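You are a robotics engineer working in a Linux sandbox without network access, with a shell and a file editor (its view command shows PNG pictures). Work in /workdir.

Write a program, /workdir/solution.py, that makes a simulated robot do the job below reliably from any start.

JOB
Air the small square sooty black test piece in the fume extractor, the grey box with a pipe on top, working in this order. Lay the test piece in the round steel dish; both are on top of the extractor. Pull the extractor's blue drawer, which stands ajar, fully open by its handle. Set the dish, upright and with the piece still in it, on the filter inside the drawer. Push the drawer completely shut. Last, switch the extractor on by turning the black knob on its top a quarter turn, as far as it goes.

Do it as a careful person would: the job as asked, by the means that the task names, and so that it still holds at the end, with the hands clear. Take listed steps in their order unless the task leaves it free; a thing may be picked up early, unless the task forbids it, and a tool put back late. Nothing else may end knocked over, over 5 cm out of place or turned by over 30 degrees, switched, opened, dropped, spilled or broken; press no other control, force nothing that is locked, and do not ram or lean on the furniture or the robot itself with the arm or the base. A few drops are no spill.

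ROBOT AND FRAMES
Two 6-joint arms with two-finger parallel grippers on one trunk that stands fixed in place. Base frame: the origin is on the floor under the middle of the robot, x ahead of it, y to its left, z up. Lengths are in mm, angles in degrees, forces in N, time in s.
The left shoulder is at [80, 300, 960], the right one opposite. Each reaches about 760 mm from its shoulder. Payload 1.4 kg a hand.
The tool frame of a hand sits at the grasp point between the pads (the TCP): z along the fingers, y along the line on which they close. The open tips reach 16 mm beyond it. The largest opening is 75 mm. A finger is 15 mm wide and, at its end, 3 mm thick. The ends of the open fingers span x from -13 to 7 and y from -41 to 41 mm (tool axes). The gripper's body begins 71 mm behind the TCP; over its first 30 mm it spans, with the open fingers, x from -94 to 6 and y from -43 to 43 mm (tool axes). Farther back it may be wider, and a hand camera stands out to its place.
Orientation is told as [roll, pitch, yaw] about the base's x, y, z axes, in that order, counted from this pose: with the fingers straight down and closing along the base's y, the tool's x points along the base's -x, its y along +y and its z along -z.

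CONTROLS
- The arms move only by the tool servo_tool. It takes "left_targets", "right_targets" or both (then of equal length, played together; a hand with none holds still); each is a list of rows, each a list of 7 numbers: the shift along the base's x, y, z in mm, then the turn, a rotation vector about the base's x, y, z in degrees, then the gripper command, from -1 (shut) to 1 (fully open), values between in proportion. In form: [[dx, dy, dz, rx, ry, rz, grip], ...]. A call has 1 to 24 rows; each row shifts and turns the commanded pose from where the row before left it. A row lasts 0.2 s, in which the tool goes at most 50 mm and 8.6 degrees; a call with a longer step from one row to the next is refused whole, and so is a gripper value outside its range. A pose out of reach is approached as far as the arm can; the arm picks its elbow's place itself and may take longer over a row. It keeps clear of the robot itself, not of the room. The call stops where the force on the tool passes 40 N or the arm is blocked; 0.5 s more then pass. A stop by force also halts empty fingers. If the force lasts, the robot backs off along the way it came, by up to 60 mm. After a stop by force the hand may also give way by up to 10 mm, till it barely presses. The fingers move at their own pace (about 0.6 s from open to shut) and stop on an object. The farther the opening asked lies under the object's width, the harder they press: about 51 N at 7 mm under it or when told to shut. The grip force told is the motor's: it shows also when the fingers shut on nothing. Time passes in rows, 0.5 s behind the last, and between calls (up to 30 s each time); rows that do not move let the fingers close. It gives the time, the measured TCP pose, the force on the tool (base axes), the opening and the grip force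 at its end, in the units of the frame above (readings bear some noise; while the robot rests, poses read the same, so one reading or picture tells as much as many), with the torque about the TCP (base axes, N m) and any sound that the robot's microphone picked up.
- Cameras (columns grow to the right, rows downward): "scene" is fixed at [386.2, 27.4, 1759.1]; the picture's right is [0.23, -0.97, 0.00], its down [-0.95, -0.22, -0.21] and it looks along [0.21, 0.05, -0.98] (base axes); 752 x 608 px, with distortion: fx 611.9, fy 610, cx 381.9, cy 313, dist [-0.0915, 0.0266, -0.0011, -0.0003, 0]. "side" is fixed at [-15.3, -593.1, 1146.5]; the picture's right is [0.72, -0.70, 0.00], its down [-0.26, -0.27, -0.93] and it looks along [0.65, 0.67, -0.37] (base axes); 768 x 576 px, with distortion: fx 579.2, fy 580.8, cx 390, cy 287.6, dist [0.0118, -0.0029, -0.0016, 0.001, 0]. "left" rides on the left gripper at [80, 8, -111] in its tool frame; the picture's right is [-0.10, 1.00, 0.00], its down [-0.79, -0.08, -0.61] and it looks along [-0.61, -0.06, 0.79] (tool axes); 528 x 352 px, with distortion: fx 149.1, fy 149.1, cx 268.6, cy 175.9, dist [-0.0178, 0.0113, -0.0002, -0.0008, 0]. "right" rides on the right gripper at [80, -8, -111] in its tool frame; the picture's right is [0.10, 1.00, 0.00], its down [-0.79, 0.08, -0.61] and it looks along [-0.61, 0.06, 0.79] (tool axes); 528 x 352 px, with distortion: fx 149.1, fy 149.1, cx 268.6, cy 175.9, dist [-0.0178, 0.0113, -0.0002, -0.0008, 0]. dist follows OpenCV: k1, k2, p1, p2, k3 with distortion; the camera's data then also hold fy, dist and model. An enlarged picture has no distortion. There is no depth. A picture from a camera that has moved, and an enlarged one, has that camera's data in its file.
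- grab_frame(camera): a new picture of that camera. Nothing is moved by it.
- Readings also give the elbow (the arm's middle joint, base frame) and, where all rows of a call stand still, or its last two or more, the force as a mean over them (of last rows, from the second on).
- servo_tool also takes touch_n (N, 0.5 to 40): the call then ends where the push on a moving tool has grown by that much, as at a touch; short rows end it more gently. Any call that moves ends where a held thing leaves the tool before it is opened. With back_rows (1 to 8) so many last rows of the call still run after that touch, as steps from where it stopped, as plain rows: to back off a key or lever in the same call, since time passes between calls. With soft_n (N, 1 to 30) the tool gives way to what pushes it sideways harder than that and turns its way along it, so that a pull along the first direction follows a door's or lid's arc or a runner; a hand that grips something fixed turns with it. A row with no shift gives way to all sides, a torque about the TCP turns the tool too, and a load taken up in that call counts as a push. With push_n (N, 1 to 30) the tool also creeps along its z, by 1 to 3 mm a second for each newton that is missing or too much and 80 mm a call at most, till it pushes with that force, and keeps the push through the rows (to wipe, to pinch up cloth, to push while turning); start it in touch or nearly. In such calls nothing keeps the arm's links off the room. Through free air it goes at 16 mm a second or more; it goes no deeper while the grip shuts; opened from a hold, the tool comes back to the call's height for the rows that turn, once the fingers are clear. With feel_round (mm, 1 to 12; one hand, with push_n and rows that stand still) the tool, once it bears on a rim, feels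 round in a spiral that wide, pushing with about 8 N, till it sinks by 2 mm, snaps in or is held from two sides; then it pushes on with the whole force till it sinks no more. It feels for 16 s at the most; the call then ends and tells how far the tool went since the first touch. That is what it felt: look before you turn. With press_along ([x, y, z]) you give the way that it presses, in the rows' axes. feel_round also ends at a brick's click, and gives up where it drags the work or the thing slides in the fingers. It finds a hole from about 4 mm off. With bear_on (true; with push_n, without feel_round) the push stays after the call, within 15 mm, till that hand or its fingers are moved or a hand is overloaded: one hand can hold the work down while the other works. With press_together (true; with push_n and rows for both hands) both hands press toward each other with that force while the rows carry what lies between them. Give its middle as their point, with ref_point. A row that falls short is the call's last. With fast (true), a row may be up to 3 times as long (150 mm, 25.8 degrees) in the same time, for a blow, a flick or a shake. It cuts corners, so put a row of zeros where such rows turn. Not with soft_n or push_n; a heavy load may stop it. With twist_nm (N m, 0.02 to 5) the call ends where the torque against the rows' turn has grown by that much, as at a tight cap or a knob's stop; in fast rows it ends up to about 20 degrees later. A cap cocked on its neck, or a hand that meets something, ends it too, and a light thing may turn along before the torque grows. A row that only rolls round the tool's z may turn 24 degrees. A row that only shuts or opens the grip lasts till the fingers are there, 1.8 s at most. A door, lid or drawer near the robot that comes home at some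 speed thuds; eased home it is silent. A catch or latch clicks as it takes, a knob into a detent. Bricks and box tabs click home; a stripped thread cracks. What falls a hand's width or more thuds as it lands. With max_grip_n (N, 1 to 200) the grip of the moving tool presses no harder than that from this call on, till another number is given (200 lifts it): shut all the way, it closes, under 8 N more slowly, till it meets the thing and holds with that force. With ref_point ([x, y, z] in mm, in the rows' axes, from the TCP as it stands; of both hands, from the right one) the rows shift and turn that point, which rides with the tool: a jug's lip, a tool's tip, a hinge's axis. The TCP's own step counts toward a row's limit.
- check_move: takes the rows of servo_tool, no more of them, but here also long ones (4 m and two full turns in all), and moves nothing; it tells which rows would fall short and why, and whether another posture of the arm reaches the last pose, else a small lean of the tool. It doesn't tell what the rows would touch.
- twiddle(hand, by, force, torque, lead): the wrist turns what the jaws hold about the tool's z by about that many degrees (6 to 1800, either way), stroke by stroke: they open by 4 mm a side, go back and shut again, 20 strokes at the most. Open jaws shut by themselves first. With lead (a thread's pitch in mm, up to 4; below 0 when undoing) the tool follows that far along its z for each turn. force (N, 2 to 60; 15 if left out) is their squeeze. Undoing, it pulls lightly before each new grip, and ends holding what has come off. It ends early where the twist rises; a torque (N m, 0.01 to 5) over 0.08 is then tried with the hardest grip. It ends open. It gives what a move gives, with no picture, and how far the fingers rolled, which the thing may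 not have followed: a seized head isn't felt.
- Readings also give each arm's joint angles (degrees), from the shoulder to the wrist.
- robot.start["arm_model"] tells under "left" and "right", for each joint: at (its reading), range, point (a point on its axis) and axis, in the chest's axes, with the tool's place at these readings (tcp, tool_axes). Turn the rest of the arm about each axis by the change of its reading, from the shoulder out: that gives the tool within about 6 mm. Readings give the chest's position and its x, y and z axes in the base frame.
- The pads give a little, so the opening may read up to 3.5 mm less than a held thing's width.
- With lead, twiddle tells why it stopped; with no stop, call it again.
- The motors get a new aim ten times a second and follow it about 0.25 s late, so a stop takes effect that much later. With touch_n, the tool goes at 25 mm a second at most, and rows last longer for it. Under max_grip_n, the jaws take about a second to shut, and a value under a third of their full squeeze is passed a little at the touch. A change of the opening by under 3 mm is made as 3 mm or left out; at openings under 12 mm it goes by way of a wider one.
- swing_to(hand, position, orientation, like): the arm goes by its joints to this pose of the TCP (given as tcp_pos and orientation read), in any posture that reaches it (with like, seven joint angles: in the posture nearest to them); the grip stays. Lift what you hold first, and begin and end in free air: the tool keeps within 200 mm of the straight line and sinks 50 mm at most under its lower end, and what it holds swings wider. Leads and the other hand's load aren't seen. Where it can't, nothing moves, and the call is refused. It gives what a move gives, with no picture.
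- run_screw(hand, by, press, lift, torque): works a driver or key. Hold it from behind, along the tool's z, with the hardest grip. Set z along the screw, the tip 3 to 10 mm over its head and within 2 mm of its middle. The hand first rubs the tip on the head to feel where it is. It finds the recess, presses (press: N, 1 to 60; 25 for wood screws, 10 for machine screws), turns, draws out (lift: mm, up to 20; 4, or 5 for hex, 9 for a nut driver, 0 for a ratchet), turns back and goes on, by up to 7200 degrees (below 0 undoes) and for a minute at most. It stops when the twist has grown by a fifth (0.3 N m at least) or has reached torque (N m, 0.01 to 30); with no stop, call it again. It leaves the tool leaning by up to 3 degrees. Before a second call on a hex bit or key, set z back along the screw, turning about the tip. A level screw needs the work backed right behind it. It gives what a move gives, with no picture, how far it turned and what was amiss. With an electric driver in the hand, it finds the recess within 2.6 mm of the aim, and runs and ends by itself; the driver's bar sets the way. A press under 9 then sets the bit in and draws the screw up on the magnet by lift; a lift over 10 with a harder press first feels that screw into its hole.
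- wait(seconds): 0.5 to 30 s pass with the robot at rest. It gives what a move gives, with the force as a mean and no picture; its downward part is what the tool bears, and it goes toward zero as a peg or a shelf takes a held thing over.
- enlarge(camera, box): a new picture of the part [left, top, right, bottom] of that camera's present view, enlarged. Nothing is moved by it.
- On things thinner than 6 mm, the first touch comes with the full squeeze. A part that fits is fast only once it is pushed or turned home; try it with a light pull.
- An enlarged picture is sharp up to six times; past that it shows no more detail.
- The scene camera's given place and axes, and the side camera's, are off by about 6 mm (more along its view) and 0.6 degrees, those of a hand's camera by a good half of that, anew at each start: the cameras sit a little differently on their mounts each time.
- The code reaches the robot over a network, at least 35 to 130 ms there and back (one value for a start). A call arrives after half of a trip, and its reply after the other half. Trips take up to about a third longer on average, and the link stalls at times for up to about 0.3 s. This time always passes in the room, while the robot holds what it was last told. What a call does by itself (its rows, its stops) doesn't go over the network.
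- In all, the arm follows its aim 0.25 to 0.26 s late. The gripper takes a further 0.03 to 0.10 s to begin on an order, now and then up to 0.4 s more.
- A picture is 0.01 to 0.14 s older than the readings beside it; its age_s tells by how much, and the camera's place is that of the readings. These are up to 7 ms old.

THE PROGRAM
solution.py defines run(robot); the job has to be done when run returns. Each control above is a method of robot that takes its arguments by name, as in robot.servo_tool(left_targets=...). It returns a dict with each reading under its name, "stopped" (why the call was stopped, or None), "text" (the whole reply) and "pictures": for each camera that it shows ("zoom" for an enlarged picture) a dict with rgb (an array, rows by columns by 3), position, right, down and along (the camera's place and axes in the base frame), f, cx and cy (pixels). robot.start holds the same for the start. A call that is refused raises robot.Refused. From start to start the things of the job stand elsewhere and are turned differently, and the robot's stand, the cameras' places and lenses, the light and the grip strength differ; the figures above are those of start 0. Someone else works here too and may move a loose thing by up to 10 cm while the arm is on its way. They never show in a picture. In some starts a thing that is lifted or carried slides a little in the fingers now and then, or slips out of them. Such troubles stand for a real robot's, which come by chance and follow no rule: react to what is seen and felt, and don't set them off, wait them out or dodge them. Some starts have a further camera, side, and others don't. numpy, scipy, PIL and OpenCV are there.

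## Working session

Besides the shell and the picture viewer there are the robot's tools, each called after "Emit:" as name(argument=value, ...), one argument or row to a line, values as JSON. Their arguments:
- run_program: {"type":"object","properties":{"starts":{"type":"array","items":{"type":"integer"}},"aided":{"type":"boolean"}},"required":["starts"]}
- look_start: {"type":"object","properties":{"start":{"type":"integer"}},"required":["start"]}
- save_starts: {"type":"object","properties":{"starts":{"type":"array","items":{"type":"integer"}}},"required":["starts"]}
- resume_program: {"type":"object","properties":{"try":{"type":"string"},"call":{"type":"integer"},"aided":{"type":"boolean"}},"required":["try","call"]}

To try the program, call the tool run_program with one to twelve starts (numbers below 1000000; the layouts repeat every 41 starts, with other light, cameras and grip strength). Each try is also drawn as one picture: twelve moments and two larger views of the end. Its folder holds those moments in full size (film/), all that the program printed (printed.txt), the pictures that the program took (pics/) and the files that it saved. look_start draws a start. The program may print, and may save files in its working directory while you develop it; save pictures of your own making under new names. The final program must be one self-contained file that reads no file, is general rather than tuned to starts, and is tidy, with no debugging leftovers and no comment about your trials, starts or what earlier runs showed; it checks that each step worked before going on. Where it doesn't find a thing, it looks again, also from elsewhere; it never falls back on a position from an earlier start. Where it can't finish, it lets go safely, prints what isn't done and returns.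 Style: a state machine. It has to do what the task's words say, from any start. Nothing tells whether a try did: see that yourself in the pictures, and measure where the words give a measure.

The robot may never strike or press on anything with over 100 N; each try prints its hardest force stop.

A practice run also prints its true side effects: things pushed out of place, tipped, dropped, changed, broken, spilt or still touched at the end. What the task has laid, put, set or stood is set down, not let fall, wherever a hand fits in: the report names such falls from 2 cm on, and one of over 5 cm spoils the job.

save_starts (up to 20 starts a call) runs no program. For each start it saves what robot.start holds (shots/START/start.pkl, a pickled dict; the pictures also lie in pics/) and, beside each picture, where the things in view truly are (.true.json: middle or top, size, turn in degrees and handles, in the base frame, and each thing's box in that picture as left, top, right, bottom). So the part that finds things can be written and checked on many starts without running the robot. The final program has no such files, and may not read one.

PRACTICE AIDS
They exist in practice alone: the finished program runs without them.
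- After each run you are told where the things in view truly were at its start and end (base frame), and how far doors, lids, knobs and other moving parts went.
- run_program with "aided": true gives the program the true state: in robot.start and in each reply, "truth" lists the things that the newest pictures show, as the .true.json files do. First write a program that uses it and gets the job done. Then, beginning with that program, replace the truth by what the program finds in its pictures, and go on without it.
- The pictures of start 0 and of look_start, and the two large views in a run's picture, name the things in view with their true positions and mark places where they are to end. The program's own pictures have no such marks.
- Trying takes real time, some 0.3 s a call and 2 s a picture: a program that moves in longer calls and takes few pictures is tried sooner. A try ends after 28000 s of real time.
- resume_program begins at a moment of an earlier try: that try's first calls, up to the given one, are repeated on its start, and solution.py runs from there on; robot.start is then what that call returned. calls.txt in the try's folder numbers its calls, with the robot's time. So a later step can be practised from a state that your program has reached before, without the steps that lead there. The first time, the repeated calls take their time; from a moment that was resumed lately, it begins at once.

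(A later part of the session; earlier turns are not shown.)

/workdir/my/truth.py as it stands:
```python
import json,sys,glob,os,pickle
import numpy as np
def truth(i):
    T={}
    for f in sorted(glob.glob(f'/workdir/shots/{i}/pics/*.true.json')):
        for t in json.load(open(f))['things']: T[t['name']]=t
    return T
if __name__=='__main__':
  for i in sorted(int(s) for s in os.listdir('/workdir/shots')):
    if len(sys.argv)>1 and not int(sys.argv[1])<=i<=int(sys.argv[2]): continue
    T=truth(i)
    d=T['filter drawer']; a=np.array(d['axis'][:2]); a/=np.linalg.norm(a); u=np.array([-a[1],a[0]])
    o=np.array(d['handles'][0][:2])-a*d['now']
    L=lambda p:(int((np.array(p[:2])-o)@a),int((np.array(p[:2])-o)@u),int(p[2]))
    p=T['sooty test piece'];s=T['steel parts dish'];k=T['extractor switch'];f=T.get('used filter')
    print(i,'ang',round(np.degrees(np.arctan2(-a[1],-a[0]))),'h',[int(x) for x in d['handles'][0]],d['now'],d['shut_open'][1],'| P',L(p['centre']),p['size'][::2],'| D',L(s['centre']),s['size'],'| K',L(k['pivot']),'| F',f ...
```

```bash
cd /workdir; sed -i "s/,p\['size'\]\[::2\]//; s/,s\['size'\],'| K',L(k\['pivot'\]),'| F',f and L(f\['centre'\])/,'abs',[int(x) for x in p['centre'][:2]],p['yaw'],[int(x) for x in s['centre'][:2]]/; s/,d\['now'\],d\['shut_open'\]\[1\]/,d['now']/; s/\[n for n in T if/[n[:6] for n in T if/" my/truth.py; python3 my/truth.py 0 43; python3 -c "
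import pickle,numpy as np
np.set_printoptions(precision=2,suppress=True)
for i in range(60):
    d=pickle.load(open(f'shots/{i}/start.pkl','rb'))
    P=d['pictures']
    print(i,*[f\"{c} {P[c]['position'].astype(int)} f{P[c]['f']:.0f}\" for c in ('scene','side') if c in P], P['left']['f'],P['left']['rgb'].shape[:2], np.array(d['left_tcp_pos']).astype(int) if i%10==5 else '')
"
```

```text
0 ang 45 h [548, -103, 630] 60.0 | P (-349, -108, 804) | D (-135, -44, 821) abs [761, 263] -6.0 [655, 67] ['fire e']
1 ang 45 h [513, -138, 630] 60.0 | P (-405, -106, 804) | D (-258, -113, 821) abs [767, 267] 170.0 [658, 168] ['fire e']
2 ang 45 h [513, -138, 630] 60.0 | P (-439, -148, 804) | D (-260, -112, 821) abs [761, 320] 97.0 [660, 168] ['fire e']
3 ang 45 h [371, -138, 630] 60.0 | P (-409, -131, 804) | D (-262, 4, 821) abs [610, 287] -32.0 [602, 87] []
4 ang 45 h [442, -138, 630] 60.0 | P (-357, -90, 804) | D (-209, -9, 821) abs [673, 221] -91.0 [626, 59] ['fire e']
5 ang 45 h [442, -138, 630] 60.0 | P (-368, -28, 804) | D (-224, -1, 821) abs [725, 185] -89.0 [642, 64] ['fire e']
6 ang 45 h [548, -103, 630] 60.0 | P (-352, -82, 804) | D (-208, -121, 821) abs [781, 247] -122.0 [652, 173] ['fire e']
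7 ang 45 h [513, -138, 630] 60.0 | P (-314, -176, 804) | D (-215, -36, 821) abs [653, 251] -158.0 [682, 83] ['fire e']
8 ang 45 h [477, -173, 630] 60.0 | P (-376, -151, 804) | D (-176, -74, 821) abs [679, 243] 74.0 [591, 47] ['fire e']
9 ang 45 h [513, -138, 630] 60.0 | P (-401, -178, 804) | D (-224, -12, 821) abs [713, 315] -43.0 [706, 72] ['fire e']
10 ang 45 h [548, -103, 630] 60.0 | P (-365, -89, 804) | D (-190, -35, 821) abs [786, 261] -169.0 [700, 99] ['fire e']
11 ang 45 h [513, -138, 630] 60.0 | P (-298, -168, 804) | D (-172, 7, 821) abs [647, 235] 140.0 [683, 21] []
12 ang 45 h [477, -103, 630] 60.0 | P (-403, -53, 804) | D (-185, -17, 821) abs [767, 263] -176.0 [638, 83] ['fire e']
13 ang 45 h [371, -138, 630] 60.0 | P (-420, -41, 804) | D (-276, 1, 821) abs [682, 231] 35.0 [610, 99] []
14 ang 45 h [442, -138, 630] 60.0 | P (-443, -96, 804) | D (-175, 4, 821) abs [730, 286] 39.0 [612, 25] []
15 ang 90 h [510, 265, 630] 60.0 | P (-336, -68, 804) | D (-195, 12, 821) abs [442, 661] 75.0 [522, 520] ['fire e']
16 ang 45 h [477, -103, 630] 60.0 | P (-408, -137, 804) | D (-169, -68, 821) abs [711, 325] -34.0 [591, 108] ['fire e']
17 ang 45 h [442, -138, 630] 60.0 | P (-408, -32, 804) | D (-217, 0, 821) abs [750, 216] -29.0 [639, 58] ['fire e']
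18 ang 45 h [442, -138, 630] 60.0 | P (-379, -55, 804) | D (-227, -86, 821) abs [713, 212] 79.0 [584, 127] ['fire e']
19 ang 45 h [442, -138, 630] 60.0 | P (-367, -9, 804) | D (-164, -49, 821) abs [738, 171] 66.0 [566, 56] ['fire e']
20 ang 45 h [442, -138, 630] 60.0 | P (-352, -9, 804) | D (-166, -56, 821) abs [727, 160] 129.0 [562, 62] ['fire e']
21 ang 45 h [371, -138, 630] 60.0 | P (-417, -43, 804) | D (-248, -90, 821) abs [678, 230] 71.0 [525, 144] []
22 ang 90 h [460, 315, 630] 60.0 | P (-318, -33, 804) | D (-130, -36, 821) abs [427, 693] 90.0 [424, 505] ['fire e']
23 ang 45 h [442, -138, 630] 60.0 | P (-422, -160, 804) | D (-291, 7, 821) abs [670, 317] -21.0 [696, 105] ['fire e']
24 ang 90 h [460, 315, 630] 60.0 | P (-323, -163, 804) | D (-151, -25, 821) abs [297, 698] 44.0 [435, 526] ['fire e']
25 ang 45 h [477, -103, 630] 60.0 | P (-406, -120, 804) | D (-260, -116, 821) abs [722, 312] 176.0 [621, 206] []
26 ang 45 h [442, -138, 630] 60.0 | P (-402, -33, 804) | D (-169, -70, 821) abs [745, 213] -10.0 [554, 74] ['fire e']
27 ang 45 h [477, -103, 630] 60.0 | P (-409, -138, 804) | D (-221, -5, 821) abs [711, 327] -124.0 [672, 100] ['fire e']
28 ang 45 h [513, -138, 630] 60.0 | P (-369, -68, 804) | D (-174, -7, 821) abs [768, 214] -13.0 [674, 33] ['fire e']
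29 ang 45 h [513, -67, 630] 60.0 | P (-436, -141, 804) | D (-147, -47, 821) abs [764, 384] -124.0 [626, 113] ['fire e']
30 ang 45 h [513, -138, 630] 60.0 | P (-395, -62, 804) | D (-244, -125, 821) abs [791, 228] -130.0 [640, 166] ['fire e']
31 ang 45 h [371, -138, 630] 60.0 | P (-424, -27, 804) | D (-173, 9, 821) abs [694, 224] -61.0 [543, 20] []
32 ang 45 h [548, -173, 630] 60.0 | P (-413, -161, 804) | D (-166, -50, 821) abs [768, 276] 9.0 [672, 23] ['fire e']
33 ang 45 h [442, -138, 630] 60.0 | P (-434, -99, 804) | D (-247, -4, 821) abs [721, 282] -169.0 [656, 83] []
34 ang 45 h [371, -138, 630] 60.0 | P (-381, -57, 804) | D (-227, 15, 821) abs [643, 215] -27.0 [585, 54] []
35 ang 45 h [477, -103, 630] 60.0 | P (-359, -4, 804) | D (-199, -27, 821) abs [770, 197] 66.0 [641, 100] ['fire e']
36 ang 45 h [513, -138, 630] 60.0 | P (-415, -174, 804) | D (-217, -66, 821) abs [726, 322] 4.0 [662, 105] ['fire e']
37 ang 45 h [477, -173, 630] 60.0 | P (-386, -36, 804) | D (-197, -43, 821) abs [767, 169] 142.0 [628, 40] ['fire e']
38 ang 45 h [513, -138, 630] 60.0 | P (-340, -170, 804) | D (-190, 25, 821) abs [676, 266] 112.0 [708, 21] ['fire e']
39 ang 45 h [442, -138, 630] 60.0 | P (-376, -49, 804) | D (-169, 4, 821) abs [716, 206] -110.0 [608, 21] ['fire e']
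40 ang 45 h [513, -138, 630] 60.0 | P (-406, -141, 804) | D (-155, -48, 821) abs [743, 292] -68.0 [631, 49] ['fire e']
41 ang 45 h [548, -103, 630] 60.0 | P (-349, -108, 804) | D (-135, -44, 821) abs [761, 263] -6.0 [655, 67] ['fire e']
42 ang 45 h [513, -138, 630] 60.0 | P (-405, -106, 804) | D (-258, -113, 821) abs [767, 267] 170.0 [658, 168] ['fire e']
43 ang 45 h [513, -138, 630] 60.0 | P (-439, -148, 804) | D (-260, -112, 821) abs [761, 320] 97.0 [660, 168] ['fire e']
0 scene [ 386   27 1759] f612 side [ -15 -593 1146] f579 149.1 (352, 528) 
1 scene [ 605   30 1776] f661 side [  70 -654 1187] f592 149.1 (352, 528) 
2 scene [ 304  204 1752] f624 side [ 473 -387 2057] f777 149.1 (352, 528) 
3 scene [ 333  107 1760] f632 149.1 (352, 528) 
4 scene [ -35 -632 1182] f530 side [ 369   87 1747] f625 149.1 (352, 528) 
5 scene [  24 -594 1323] f557 side [ 192  254 2057] f777 149.1 (352, 528) [397 299 885]
6 scene [ 589 -165 1741] f693 side [ 112  287 2026] f777 149.1 (352, 528) 
7 scene [ 346  520 1601] f750 side [ 492  -79 1765] f647 149.1 (352, 528) 
8 scene [ 146  651 1874] f750 side [ 370   56 1760] f777 149.1 (352, 528) 
9 scene [ 237  478 1610] f664 side [ 602   21 1771] f738 149.1 (352, 528) 
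10 scene [ 269  238 1707] f661 side [ 291 -300 2037] f738 149.1 (352, 528) 
11 scene [ 544   99 1770] f684 149.1 (352, 528) 
12 scene [ 340  198 1747] f637 side [ 794   -6 2086] f777 149.1 (352, 528) 
13 scene [ 282   89 1759] f543 149.1 (352, 528) 
14 scene [ 394  -26 1778] f529 149.1 (352, 528) 
15 scene [ 435 -518 1547] f649 side [ 550  278 1845] f777 149.1 (352, 528) [188 627 883]
16 scene [ 238  130 1728] f649 side [ 782    8 2089] f777 149.1 (352, 528) 
17 scene [ 522  -36 1768] f645 side [  83  289 2031] f777 149.1 (352, 528) 
18 scene [  45 -664 1227] f538 side [ 286   93 1742] f755 149.1 (352, 528) 
19 scene [ 349   86 1749] f554 side [ -73 -656 1014] f550 149.1 (352, 528) 
20 scene [  81 -688 1224] f587 side [ 289  133 1726] f730 149.1 (352, 528) 
21 scene [ 243  195 1737] f666 side [ 599 -145 2098] f777 149.1 (352, 528) 
22 scene [ 281  321 1869] f534 149.1 (352, 528) 
23 scene [ 383 -122 1759] f516 side [ 379  403 2072] f777 149.1 (352, 528) 
24 scene [ 413  338 1879] f551 149.1 (352, 528) 
25 scene [ 446  -22 1766] f574 149.1 (352, 528) [397 299 885]
26 scene [  76 -703 1176] f587 side [ 224  122 1731] f752 149.1 (352, 528) 
27 scene [ 349  -13 1754] f568 side [ 461  524 2036] f777 149.1 (352, 528) 
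28 scene [ 162  208 2052] f750 side [ 606 -222 1720] f777 149.1 (352, 528) 
29 scene [ 104 -606 1180] f588 side [ 619 -179 1718] f667 149.1 (352, 528) 
30 scene [ 362  186 1747] f652 side [ 367 -399 2029] f777 149.1 (352, 528) 
31 scene [ 271 -113 2108] f727 side [ 431  494 2034] f777 149.1 (352, 528) 
32 scene [ 347  220 1749] f663 side [ 232 -306 2050] f777 149.1 (352, 528) 
33 scene [ 478  -67 1778] f665 149.1 (352, 528) 
34 scene [ 166  107 1720] f697 149.1 (352, 528) 
35 scene [ 491  116 1751] f561 149.1 (352, 528) [398 298 885]
36 scene [ 193  454 1618] f652 side [ 506  -42 1778] f622 149.1 (352, 528) 
37 scene [ 134  673 1865] f750 side [ 397  138 1756] f773 149.1 (352, 528) 
38 scene [ 389  135 1750] f679 side [ -72 -588 1125] f563 149.1 (352, 528) 
39 scene [ 144  374 2017] f750 side [ 343 -229 1715] f552 149.1 (352, 528) 
40 scene [ 305   55 1752] f696 side [ 836   49 2090] f777 149.1 (352, 528) 
41 scene [ 416  277 1736] f698 side [ 300 -205 2072] f765 149.1 (352, 528) 
42 scene [ 419   49 1773] f652 side [ -45 -612 1051] f521 149.1 (352, 528) 
43 scene [  37 -614 1219] f707 side [ 663  -39 1778] f712 149.1 (352, 528) 
44 scene [ 370  101 1763] f642 149.1 (352, 528) 
45 scene [ 289   63 1737] f721 149.1 (352, 528) [397 300 885]
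46 scene [ 207  255 1689] f722 side [ 134 -331 2010] f777 149.1 (352, 528) 
47 scene [ 301  129 1738] f673 side [ 861   78 2075] f777 149.1 (352, 528) 
48 scene [ 317  162 1742] f714 side [ 806   54 2080] f777 149.1 (352, 528) 
49 scene [  92 -726 1185] f576 side [ 239   45 1734] f777 149.1 (352, 528) 
50 scene [ 228  135 1720] f655 side [ 729  -11 2106] f777 149.1 (352, 528) 
51 scene [ 429   96 1759] f668 149.1 (352, 528) 
52 scene [  -7  610 1324] f750 side [ 491  162 1763] f777 149.1 (352, 528) 
53 scene [ 494   -9 1769] f616 149.1 (352, 528) 
54 scene [ 327   33 1767] f558 149.1 (352, 528) 
55 scene [ 511  -42 1781] f631 side [ -53 -663 1018] f517 149.1 (352, 528) [398 301 886]
56 scene [  45  641 1664] f637 side [ 514  243 1852] f542 149.1 (352, 528) 
57 scene [ 749  -59 2091] f750 side [ 239  396 2046] f777 149.1 (352, 528) 
58 scene [  26 -661 1205] f577 side [ 341   32 1763] f562 149.1 (352, 528) 
59 scene [ 273  -14 1741] f584 149.1 (352, 528) 
```

```bash
cd /workdir; python3 -c "
import pickle,numpy as np
from PIL import Image, ImageDraw
for i in range(60):
    d=pickle.load(open(f'shots/{i}/start.pkl','rb'))
    if np.abs(np.array(d['left_tcp_pos'])-[397,300,887]).max()>12 or np.abs(np.array(d['right_tcp_pos'])-[397,-300,887]).max()>12:
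        print(i,d['left_tcp_pos'],d['left_orientation'],d['right_tcp_pos'],d['right_orientation'],d['chest position'])
W=Image.new('RGB',(3*640,2*520))
for k,(i,c) in enumerate([(15,'side'),(22,'scene'),(24,'scene'),(56,'scene'),(52,'scene'),(32,'side')]):
    im=Image.open(f'shots/{i}/pics/000_{c}.png')
    im=im.resize((640,520)); ImageDraw.Draw(im).text((5,5),str(i)+c,fill=(255,255,0))
    W.paste(im,((k%3)*640,(k//3)*520))
W.save('my/s.png')
"; cat shots/15/pics/000_scene.true.json | tail -c 300; cat shots/22/pics/000_*.true.json | grep -o '"fire ext[^}]*' | head -1
```

```text
15 [188.2, 627.2, 883.1] [0.3, 0.4, 0.2] [397.5, -302.3, 884.2] [-0.3, -0.1, 0.1] [0.0, -0.2, 960.0]
22 [188.4, 626.9, 886.8] [0.2, 0.4, 0.2] [395.1, -303.1, 885.9] [-0.5, 0.4, 0.0] [-0.1, 0.1, 960.0]
24 [85.7, 642.4, 884.9] [-0.4, 0.7, 0.2] [395.0, -298.1, 886.0] [0.4, 0.3, 0.4] [-0.1, 0.0, 960.1]
56 [188.3, 627.4, 882.8] [0.3, 0.4, 0.2] [397.3, -302.3, 884.3] [-0.3, -0.1, 0.1] [0.0, 0.1, 959.9]
50.0, 800.0], "now": 0.0, "shut_open": [0.0, 90.0], "box": [384, 284, 401, 304]}, {"name": "fire extinguisher", "centre": [619.0, -301.0, 809.0], "size": [198.0, 166.0, 507.0], "yaw": -90.0, "tilt": 0, "foot_top_z": [556.0, 1063.0], "handles": [[611.0, -355.0, 991.0]], "box": [563, 617, 605, 630]}]}"fire extinguisher", "centre": [569.0, -251.0, 809.0], "size": [198.0, 166.0, 507.0], "yaw": -90.0, "tilt": 0, "foot_top_z": [556.0, 1063.0], "handles": [[561.0, -305.0, 991.0]], "box": [-25, 198, 93, 323]
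```

View /workdir/my/s.png

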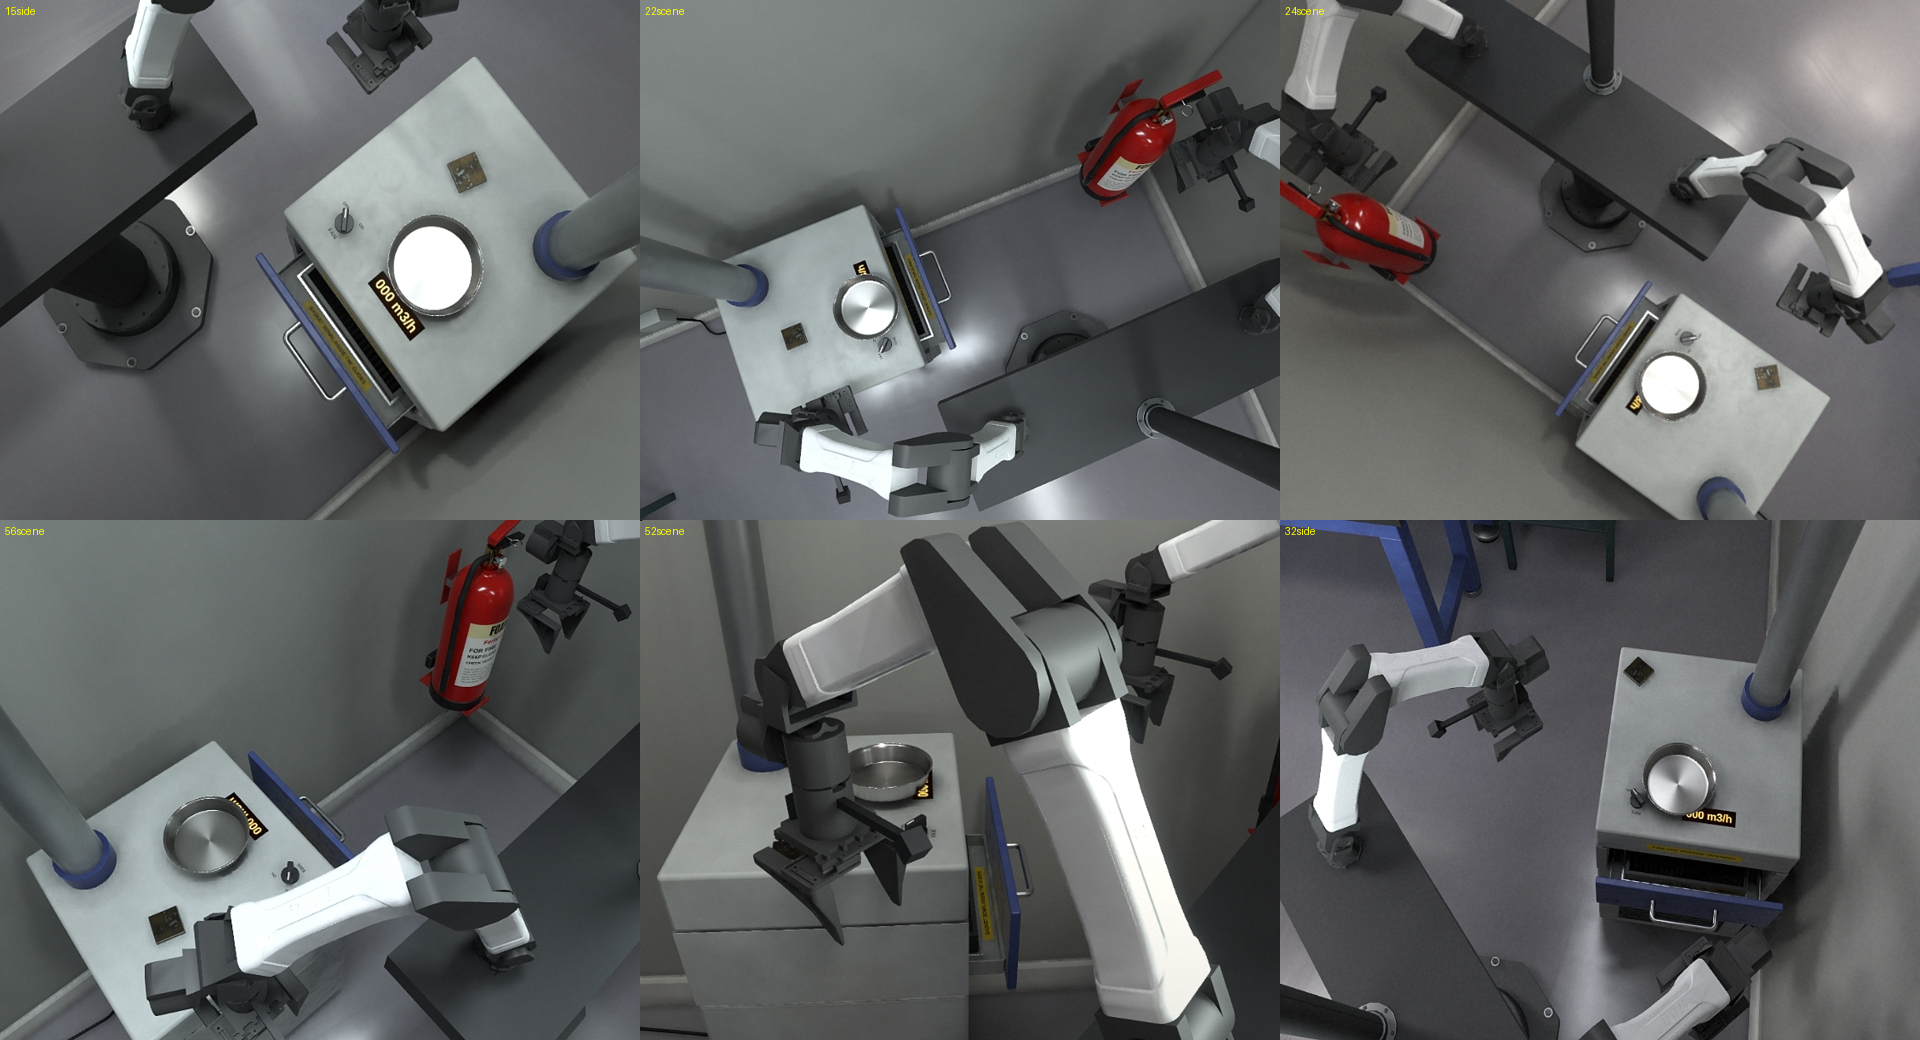

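```bash
cd /workdir; cat > solution.py <<'E'
import pickle, time
import numpy as np
def run(robot):
    out=[]
    for cam,box in [('side',[320,215,450,300]),('side',[330,245,370,280]),('side',[400,190,610,360]),('side',[285,200,570,460]),('scene',[325,285,385,335]),('scene',[335,215,475,330]),('scene',[265,165,325,225]),('scene',[340,270,560,430]),('right',[140,130,360,300])]:
        r=robot.enlarge(camera=cam,box=box); out.append(r)
        z=r['pictures']['zoom']
        print({k:(v if k!='rgb' else v.shape) for k,v in z.items()})
    print(r['text'], list(r))
    r=robot.servo_tool(right_targets=[[0,0,0,0,0,0,-1]]*4); print(r['text'], list(r), list(r['pictures']))
    for cam,box in [('side',[400,190,610,360]),('right',[140,130,360,300])]:
        r=robot.enlarge(camera=cam,box=box); out.append(r)
    r=robot.servo_tool(right_targets=[[0,5,0,0,0,-4.5,-1]]*12); print(r['text'])
    for cam,box in [('side',[330,130,610,400])]:
        r=robot.enlarge(camera=cam,box=box); out.append(r)
    r=robot.servo_tool(right_targets=[[0,0,0,0,0,7.5,-1]]*12); print(r['text'])
    for cam,box in [('side',[330,130,610,400])]:
        r=robot.enlarge(camera=cam,box=box); out.append(r)
    r=robot.servo_tool(right_targets=[[0,0,0,0,0,0,1]]*2); print(r['text'])
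    for cam,box in [('side',[330,130,610,400])]:
        r=robot.enlarge(camera=cam,box=box); out.append(r)
    r=robot.check_move(left_targets=[[300,0,0,0,-50,0,1],[100,0,0,0,0,0,1]]); print(r)
    r=robot.grab_frame(camera='left'); print(r['text'],list(r))
    pickle.dump(out,open('zooms.pkl','wb'))
E
```

```text
(no output)
```

Emit:
run_program(
  starts=[0],
  aided=true,
)

```text
start 0: the program ran to its end; ended at 11 s after 20 calls; force stops 0; side effects: none; picture: runs/004_start0/film.png
truly, at the start (base frame, mm): sooty test piece middle [761.0, 263.0, 804.0], turned -6.0 degrees; steel parts dish middle [655.0, 67.0, 821.0], turned -40.0 degrees; filter drawer middle [617.0, -33.0, 607.0], slid to 60.0 (shut 0.0, open 300.0); used filter middle [693.0, 42.0, 584.0], turned -45.0 degrees; extractor switch middle [587.0, 121.0, 811.0], turned to 0.0 degrees (shut 0.0, open 90.0); fire extinguisher middle [225.0, -580.0, 809.0], turned -135.0 degrees
truly, at the end (base frame, mm): sooty test piece middle [761.0, 263.0, 804.0], turned -6.0 degrees; steel parts dish middle [655.0, 67.0, 821.0], turned -40.0 degrees; filter drawer middle [617.0, -33.0, 607.0], slid to 60.0 (shut 0.0, open 300.0); used filter middle [693.0, 42.0, 584.0], turned -45.0 degrees; extractor switch middle [587.0, 121.0, 811.0], turned to 0.0 degrees (shut 0.0, open 90.0); fire extinguisher middle [225.0, -580.0, 809.0], turned -135.0 degrees
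truly, parts that move: filter drawer slides from 0 (shut) to 300 (open) mm: 60 at the start, 60 to 60 on the way, 60 at the end; extractor switch turns from 0 (shut) to 90 (open) degrees: 0 at the start, 0 to 0 on the way, 0 at the end
ight_joint angles: [12.3, 27.3, 0.0, 92.8, 60.2, 90.3, -23.1]
right_elbow: [197.8, -269.8, 1195.0]
right joints allow a turn about the tool's z of: [150.0, -90.0]
chest position: [-0.1, -0.1, 959.9]
chest axes: [[1.0, 0.0, 0.0], [0.0, 1.0, 0.0], [0.0, 0.0, 1.0]]
t: 11.1
left_tcp_pos: [394.1, 297.1, 891.4]
left_orientation: [-0.5, 0.7, -0.7]
left_ft_force: [0.1, 0.8, 0.5]
left_mean force: [0.06, -0.12, -0.04]
left_torque: [0.03, 0.03, 0.01]
left_opening: 75.1
left_finger_force: 0.0
left_joint angles: [0.3, 26.4, 0.0, 92.4, 61.9, 89.5, -0.4]
left_elbow: [197.0, 299.0, 1196.0]
right_tcp_pos: [397.5, -244.7, 883.7]
right_orientation: [-0.1, 0.3, 35.3]
right_ft_force: [3.9, 1.0, 1.0]
right_mean force: [4.65, 0.56, 0.32]
right_torque: [0.0, 0.01, -0.02]
right_opening: 75.1
right_finger_force: 0.0
right_joint angles: [12.3, 27.3, 0.0, 92.9, 60.1, 90.3, -23.0]
right_elbow: [197.8, -269.8, 1195.0]
right joints allow a turn about the tool's z of: [150.0, -90.0]
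chest position: [-0.1, -0.1, 959.9]
chest axes: [[1.0, 0.0, 0.0], [0.0, 1.0, 0.0], [0.0, 0.0, 1.0]]
{'stopped': None, 'text': 'left hand would fall short: row 2 (row 2: the arm is stretched; short by 58.0 mm and 0.0 degrees; no clear posture reaches the last pose from here)', 'left hand would fall short': 'row 2 (row 2: the arm is stretched; short by 58.0 mm and 0.0 degrees; no clear posture reaches the last pose from here)', 'truth': [{'name': 'sooty test piece', 'centre': [761.0, 263.0, 804.0], 'size': [50.0, 50.0, 8.0], 'yaw': -6.0, 'tilt': 0, 'foot_top_z': [800.0, 808.0]}, {'name': 'steel parts dish', 'centre': [655.0, 67.0, 821.0], 'size': [150.0, 146.0, 42.0], 'yaw': -40.0, 'tilt': 0, 'foot_top_z': [800.0, 842.0]}, {'name': 'filter drawer', 'centre': [617.0, -33.0, 607.0], 'handles': [[548.0, -103.0, 630.0]], 'moves': 'slides', 'axis': [-0.71, -0.71, 0.0], 'now': 60.0, 'shut_open': [0.0, 300.0]}, {'name': 'used filter', 'centre': [693.0, 42.0, 584.0], 'size': [280.0, 220.0, 50.0], 'yaw': -45.0, 'tilt': 0, 'foot_top_z': [559.0, 609.0]}, {'name': 'extractor switch', 'centre': [587.0, 121.0, 811.0], 'handles': [[587.0, 120.0, 818.0]], 'moves': 'turns', 'axis': [0.0, 0.0, -1.0], 'pivot': [587.0, 120.0, 800.0], 'now': 0.0, 'shut_open': [0.0, 90.0]}, {'name': 'fire extinguisher', 'centre': [225.0, -580.0, 809.0], 'size': [198.0, 166.0, 507.0], 'yaw': -135.0, 'tilt': 0, 'foot_top_z': [556.0, 1063.0], 'handles': [[181.0, -612.0, 991.0]]}], 'pictures': {}}
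taken ['stopped', 'text', 'taken', 'truth', 'pictures']
```

```bash
cd /workdir; ls runs/004_start0 runs/004_start0/pics | head -60 | tr '\n' ' '; head -c 1500 runs/004_start0/printed.txt | tail -c 700; grep -n "\['stopped" runs/004_start0/printed.txt | cut -c1-900;  cat runs/004_start0/calls.txt | cut -c1-120 | tail -13
cat > my/mont.py <<'E'
import sys
from PIL import Image, ImageDraw
def mont(files,out,cols=3,w=600,h=450):
    n=len(files); rows=(n+cols-1)//cols
    W=Image.new('RGB',(cols*w,rows*h))
    for k,f in enumerate(files):
        im=Image.open(f).convert('RGB') if isinstance(f,str) else Image.fromarray(f)
        s=min(w/im.width,h/im.height); im=im.resize((int(im.width*s),int(im.height*s)),Image.LANCZOS)
        if isinstance(f,str): ImageDraw.Draw(im).text((3,3),f[-34:],fill=(255,255,0))
        W.paste(im,((k%cols)*w,(k//cols)*h))
    W.save(out)
if __name__=='__main__':
    mont(sys.argv[5:],sys.argv[1],int(sys.argv[2]),int(sys.argv[3]),int(sys.argv[4]))
E
python3 my/mont.py my/s.png 3 600 480 $(ls runs/004_start0/pics/*zoom.png | head -9)
```

```text
runs/004_start0: calls.txt film film.png pics printed.txt solution.py zooms.pkl  runs/004_start0/pics: 000_left.json 000_left.png 000_right.json 000_right.png 000_scene.json 000_scene.png 000_side.json 000_side.png 001_zoom.json 001_zoom.png 002_zoom.json 002_zoom.png 003_zoom.json 003_zoom.png 004_zoom.json 004_zoom.png 005_zoom.json 005_zoom.png 006_zoom.json 006_zoom.png 007_zoom.json 007_zoom.png 008_zoom.json 008_zoom.png 009_zoom.json 009_zoom.png 011_zoom.json 011_zoom.png 012_zoom.json 012_zoom.png 015_zoom.json 015_zoom.png 017_zoom.json 017_zoom.png 019_zoom.json 019_zoom.png 021_left.json 021_left.png 593.1, 1146.5]), 'right': array([ 0.7178, -0.6963,  0.    ]), 'down': array([-0.2608, -0.2688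, -0.9272]), 'along': array([ 0.6456,  0.6655, -0.3745]), 'f': 1286.6, 'cx': 301.0, 'cy': 193.7, 'age_s': 0.116, 'rgb': (576, 768, 3)}
{'position': array([ 386.2,   27.4, 1759.1]), 'right': array([ 0.2273, -0.9738,  0.    ]), 'down': array([-0.9511, -0.222 , -0.2149]), 'along': array([ 0.2092,  0.0488, -0.9766]), 'f': 7383.0, 'cx': 700.8, 'cy': 338.9, 'age_s': 0.109, 'rgb': (605, 752, 3)}
{'position': array([ 386.2,   27.4, 1759.1]), 'right': array([ 0.2273, -0.9738,  0.    ]), 'down': array([-0.9511, -0.222 , -0.2149]), 'along': array([ 0.2092,  0.0488, -0.9766]), 'f': 3199.1, 'cx': 254.6, 'cy': 51510:2.07 times; it has an f, cx and cy of its own ['stopped', 'text', '2.07 times; it has an f, cx and cy of its own', 'truth', 'pictures']
32:chest axes: [[1.0, 0.0, 0.0], [0.0, 1.0, 0.0], [0.0, 0.0, 1.0]] ['stopped', 'text', 't', 'left_tcp_pos', 'left_orientation', 'left_ft_force', 'left_mean force', 'left_torque', 'left_opening', 'left_finger_force', 'left_joint angles', 'left_elbow', 'right_tcp_pos', 'right_orientation', 'right_ft_force', 'right_mean force', 'right_torque', 'right_opening', 'right_finger_force', 'right_joint angles', 'right_elbow', "right joints allow a turn about the tool's z of", 'chest position', 'chest axes', 'truth', 'pictures'] []
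96:taken ['stopped', 'text', 'taken', 'truth', 'pictures']
8 1.0 s enlarge
9 1.1 s enlarge
10 3.1 s servo_tool
11 3.2 s enlarge
12 3.3 s enlarge
13 6.4 s servo_tool
14 6.5 s enlarge
15 9.5 s servo_tool
16 9.6 s enlarge
17 11.1 s servo_tool
18 11.2 s enlarge
19 11.3 s check_move
20 11.4 s grab_frame
```

View /workdir/my/s.png

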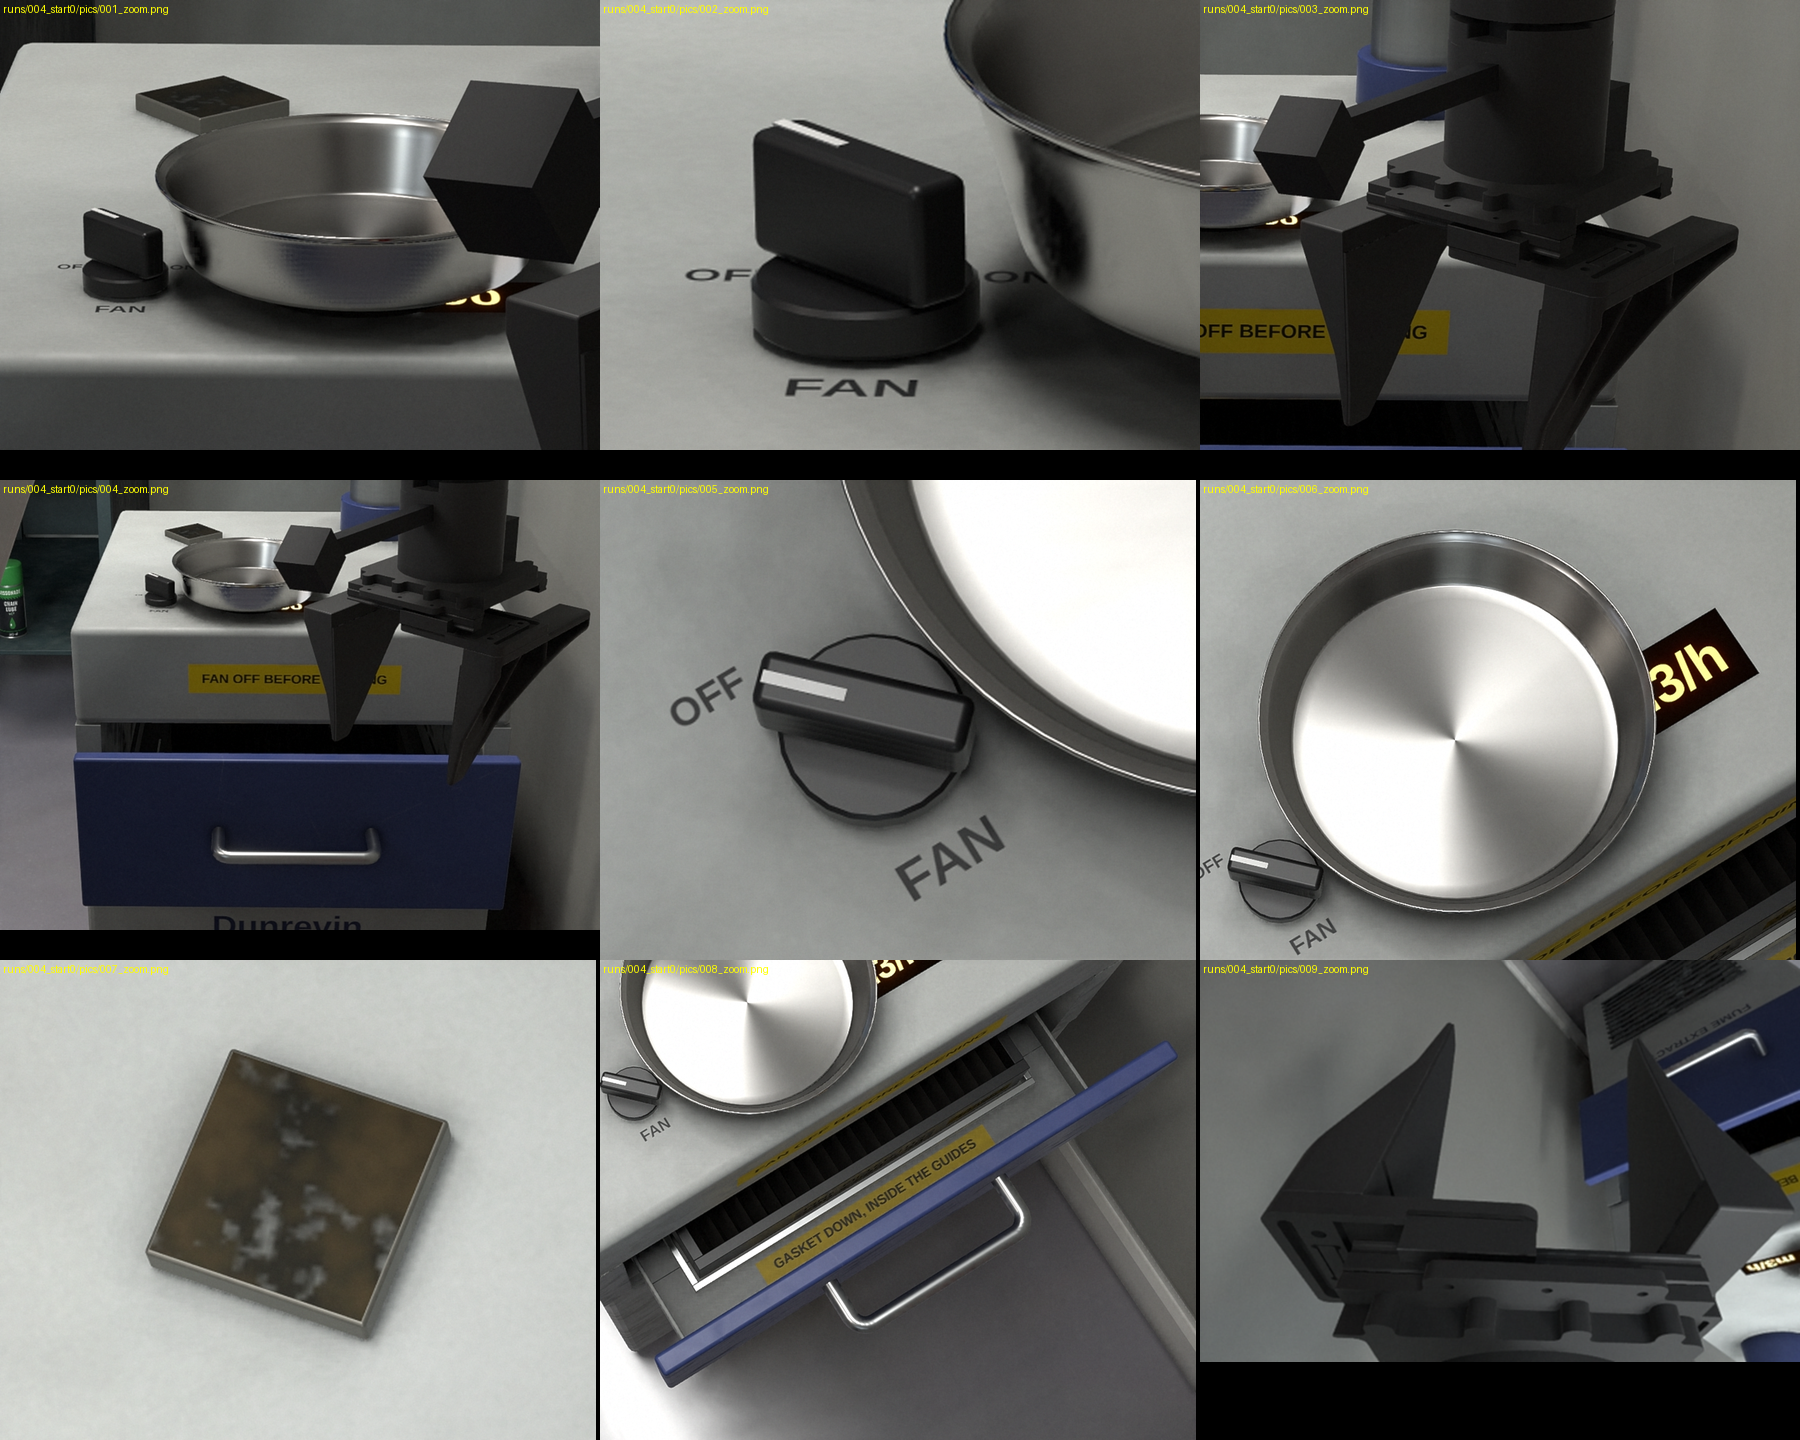

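```bash
cd /workdir; python3 my/mont.py my/s.png 3 600 480 $(ls runs/004_start0/pics/*zoom.png | tail -5); grep -E "right_(tcp|orien|open|finger|mean)" runs/004_start0/printed.txt | paste - - - - -
```

```text
right_tcp_pos: [397.0, -303.4, 884.5]	right_orientation: [-0.5, -0.1, 0.0]	right_mean force: [0.08, -0.3, 0.15]	right_opening: 0.0	right_finger_force: 37.0
chest axes: [[1.0, 0.0, 0.0], [0.0, 1.0, 0.0], [0.0, 0.0, 1.0]] ['stopped', 'text', 't', 'left_tcp_pos', 'left_orientation', 'left_ft_force', 'left_mean force', 'left_torque', 'left_opening', 'left_finger_force', 'left_joint angles', 'left_elbow', 'right_tcp_pos', 'right_orientation', 'right_ft_force', 'right_mean force', 'right_torque', 'right_opening', 'right_finger_force', 'right_joint angles', 'right_elbow', "right joints allow a turn about the tool's z of", 'chest position', 'chest axes', 'truth', 'pictures'] []	right_tcp_pos: [396.5, -244.5, 882.2]	right_orientation: [-0.9, 0.2, -53.7]	right_opening: 0.0	right_finger_force: 36.9
right_tcp_pos: [397.5, -244.7, 883.6]	right_orientation: [-0.1, 0.4, 35.4]	right_opening: 0.0	right_finger_force: 37.2	right_tcp_pos: [397.5, -244.7, 883.7]
right_orientation: [-0.1, 0.3, 35.3]	right_mean force: [4.65, 0.56, 0.32]	right_opening: 75.1	right_finger_force: 0.0	
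```

View /workdir/my/s.png

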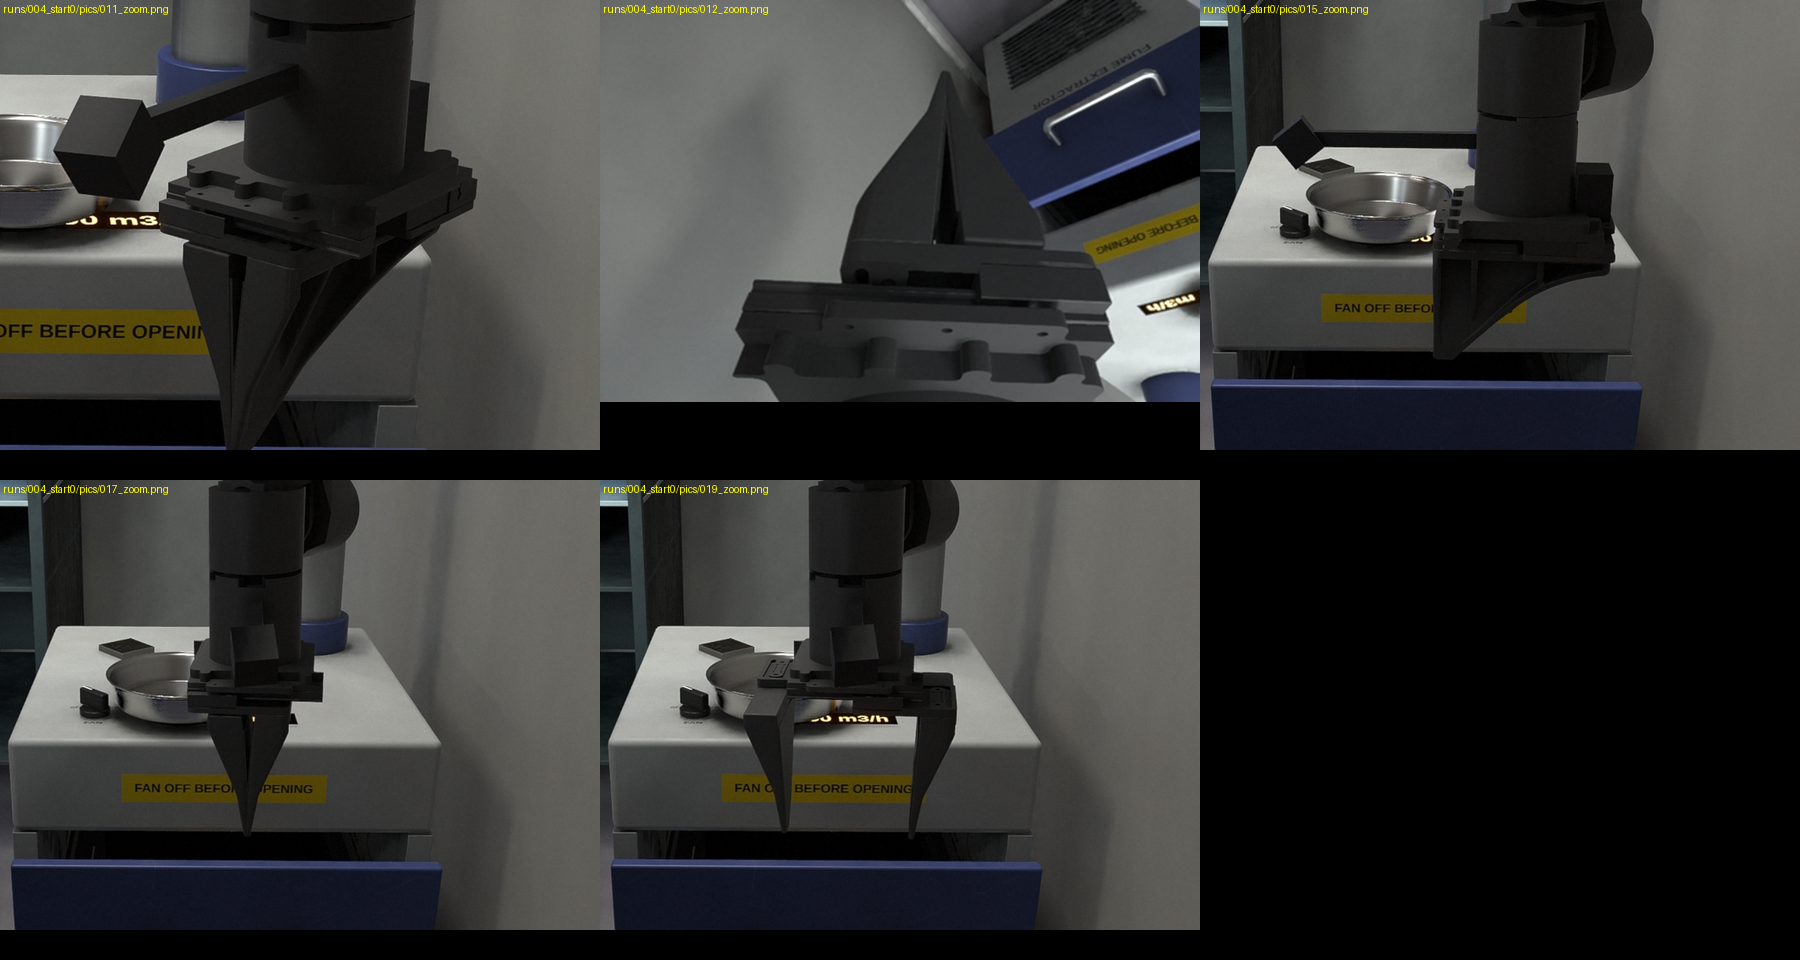

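```bash
cd /workdir; cat > my/base.py <<'E'
import numpy as np, cv2, pickle, json, sys
sys.path.insert(0,'/workdir/my')
from truth import truth
from scipy.spatial.transform import Rotation as Rot
def load(i): return pickle.load(open(f'/workdir/shots/{i}/start.pkl','rb'))
def proj(p,X):
    R=np.array([p['right'],p['down'],p['along']]); c=(np.asarray(X,float)-p['position'])@R.T
    x,y=c[...,0]/c[...,2],c[...,1]/c[...,2]
    if 'dist' in p:
        k1,k2,p1,p2,k3=p['dist']; r2=x*x+y*y; g=1+k1*r2+k2*r2*r2
        x,y=x*g+2*p1*x*y+p2*(r2+2*x*x),y*g+p1*(r2+2*y*y)+2*p2*x*y
    return np.stack([p['f']*x+p['cx'],p.get('fy',p['f'])*y+p['cy']],-1)
def ray(p,uv):
    R=np.array([p['right'],p['down'],p['along']])
    return np.array([(uv[0]-p['cx'])/p['f'],(uv[1]-p['cy'])/p.get('fy',p['f']),1])@R
def eframe(i):
    "origin: under the shut handle; X right, Y back"
    T=truth(i%41); d=T['filter drawer']; a=np.array(d['axis'],float); a/=np.linalg.norm(a)
    Y=-a; X=np.array([Y[1],-Y[0],0]); R=np.array([X,Y,[0,0,1]]).T
    o1=np.array(d['handles'][0])-a*d['now']; o2=np.array(T['extractor switch']['pivot'])-R@[-130,125,0]; o3=np.array(T['used filter']['centre'])-R@[0,145,0]
    o=(o1+o2+o3)/3; o[2]=0
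    return R,o
def rect(p,R,o,A,U,V,nu,nv):
    g=np.array(A,float)+np.arange(nu)[None,:,None]*np.array(U,float)+np.arange(nv)[:,None,None]*np.array(V,float)
    uv=proj(p,g@R.T+o).astype(np.float32)
    return cv2.remap(p['rgb'],uv[...,0],uv[...,1],cv2.INTER_LINEAR)
E
cat > my/m1.py <<'E'
from base import *
from mont import mont
ims=[]
for i in range(60):
    d=load(i); R,o=eframe(i)
    for c in('scene','side'):
        if c in d['pictures'] and d['pictures'][c]['position'][2]>1700:
            ims.append(rect(d['pictures'][c],R,o,[-250,540,800],[1,0,0],[0,-1,0],500,540))
ref=np.median(ims,0).astype(np.float32)
for it in range(3):
    al=[];ws=[]
    for im in ims:
        W=np.eye(2,3,dtype=np.float32)
        G=lambda a:cv2.GaussianBlur(np.minimum(np.hypot(*np.gradient(cv2.GaussianBlur(a.astype(np.float32).mean(2),(0,0),1))),12),(0,0),[5,3,1.5][it])
        try: cc,W=cv2.findTransformECC(G(ref),G(im),W if it==0 else Ws[len(al)].copy(),cv2.MOTION_AFFINE if it else cv2.MOTION_TRANSLATION)
        except Exception: pass
        ws.append(W); al.append(cv2.warpAffine(im,W,(500,540),flags=cv2.WARP_INVERSE_MAP|cv2.INTER_LINEAR))
    Ws=ws; ref=np.median(al,0).astype(np.float32)
sh=np.array([W@[250,270,1]-[250,270] for W in Ws]); print(np.median(sh,0),sh.std(0),np.median(Ws,0))
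ref=cv2.resize(ref.astype(np.uint8),None,fx=2,fy=2,interpolation=cv2.INTER_CUBIC)
for x in range(-200,201,50): cv2.line(ref,((x+250)*2,0),((x+250)*2,1080),(255,0,0),1); cv2.putText(ref,str(x),((x+250)*2,15),0,.5,(255,255,0))
for y in range(50,501,50): cv2.line(ref,(0,(540-y)*2),(1000,(540-y)*2),(255,0,0),1); cv2.putText(ref,str(y),(0,(540-y)*2),0,.5,(255,255,0))
cv2.imwrite('my/s.png',ref[...,::-1])
E
python3 my/m1.py
```

```text
[0.83657484 0.79606648] [7.53445483 6.79290981] [[ 9.9722427e-01  8.2984625e-04  1.6069796e+00]
 [-1.1581576e-03  1.0021372e+00  7.0987940e-01]]
```

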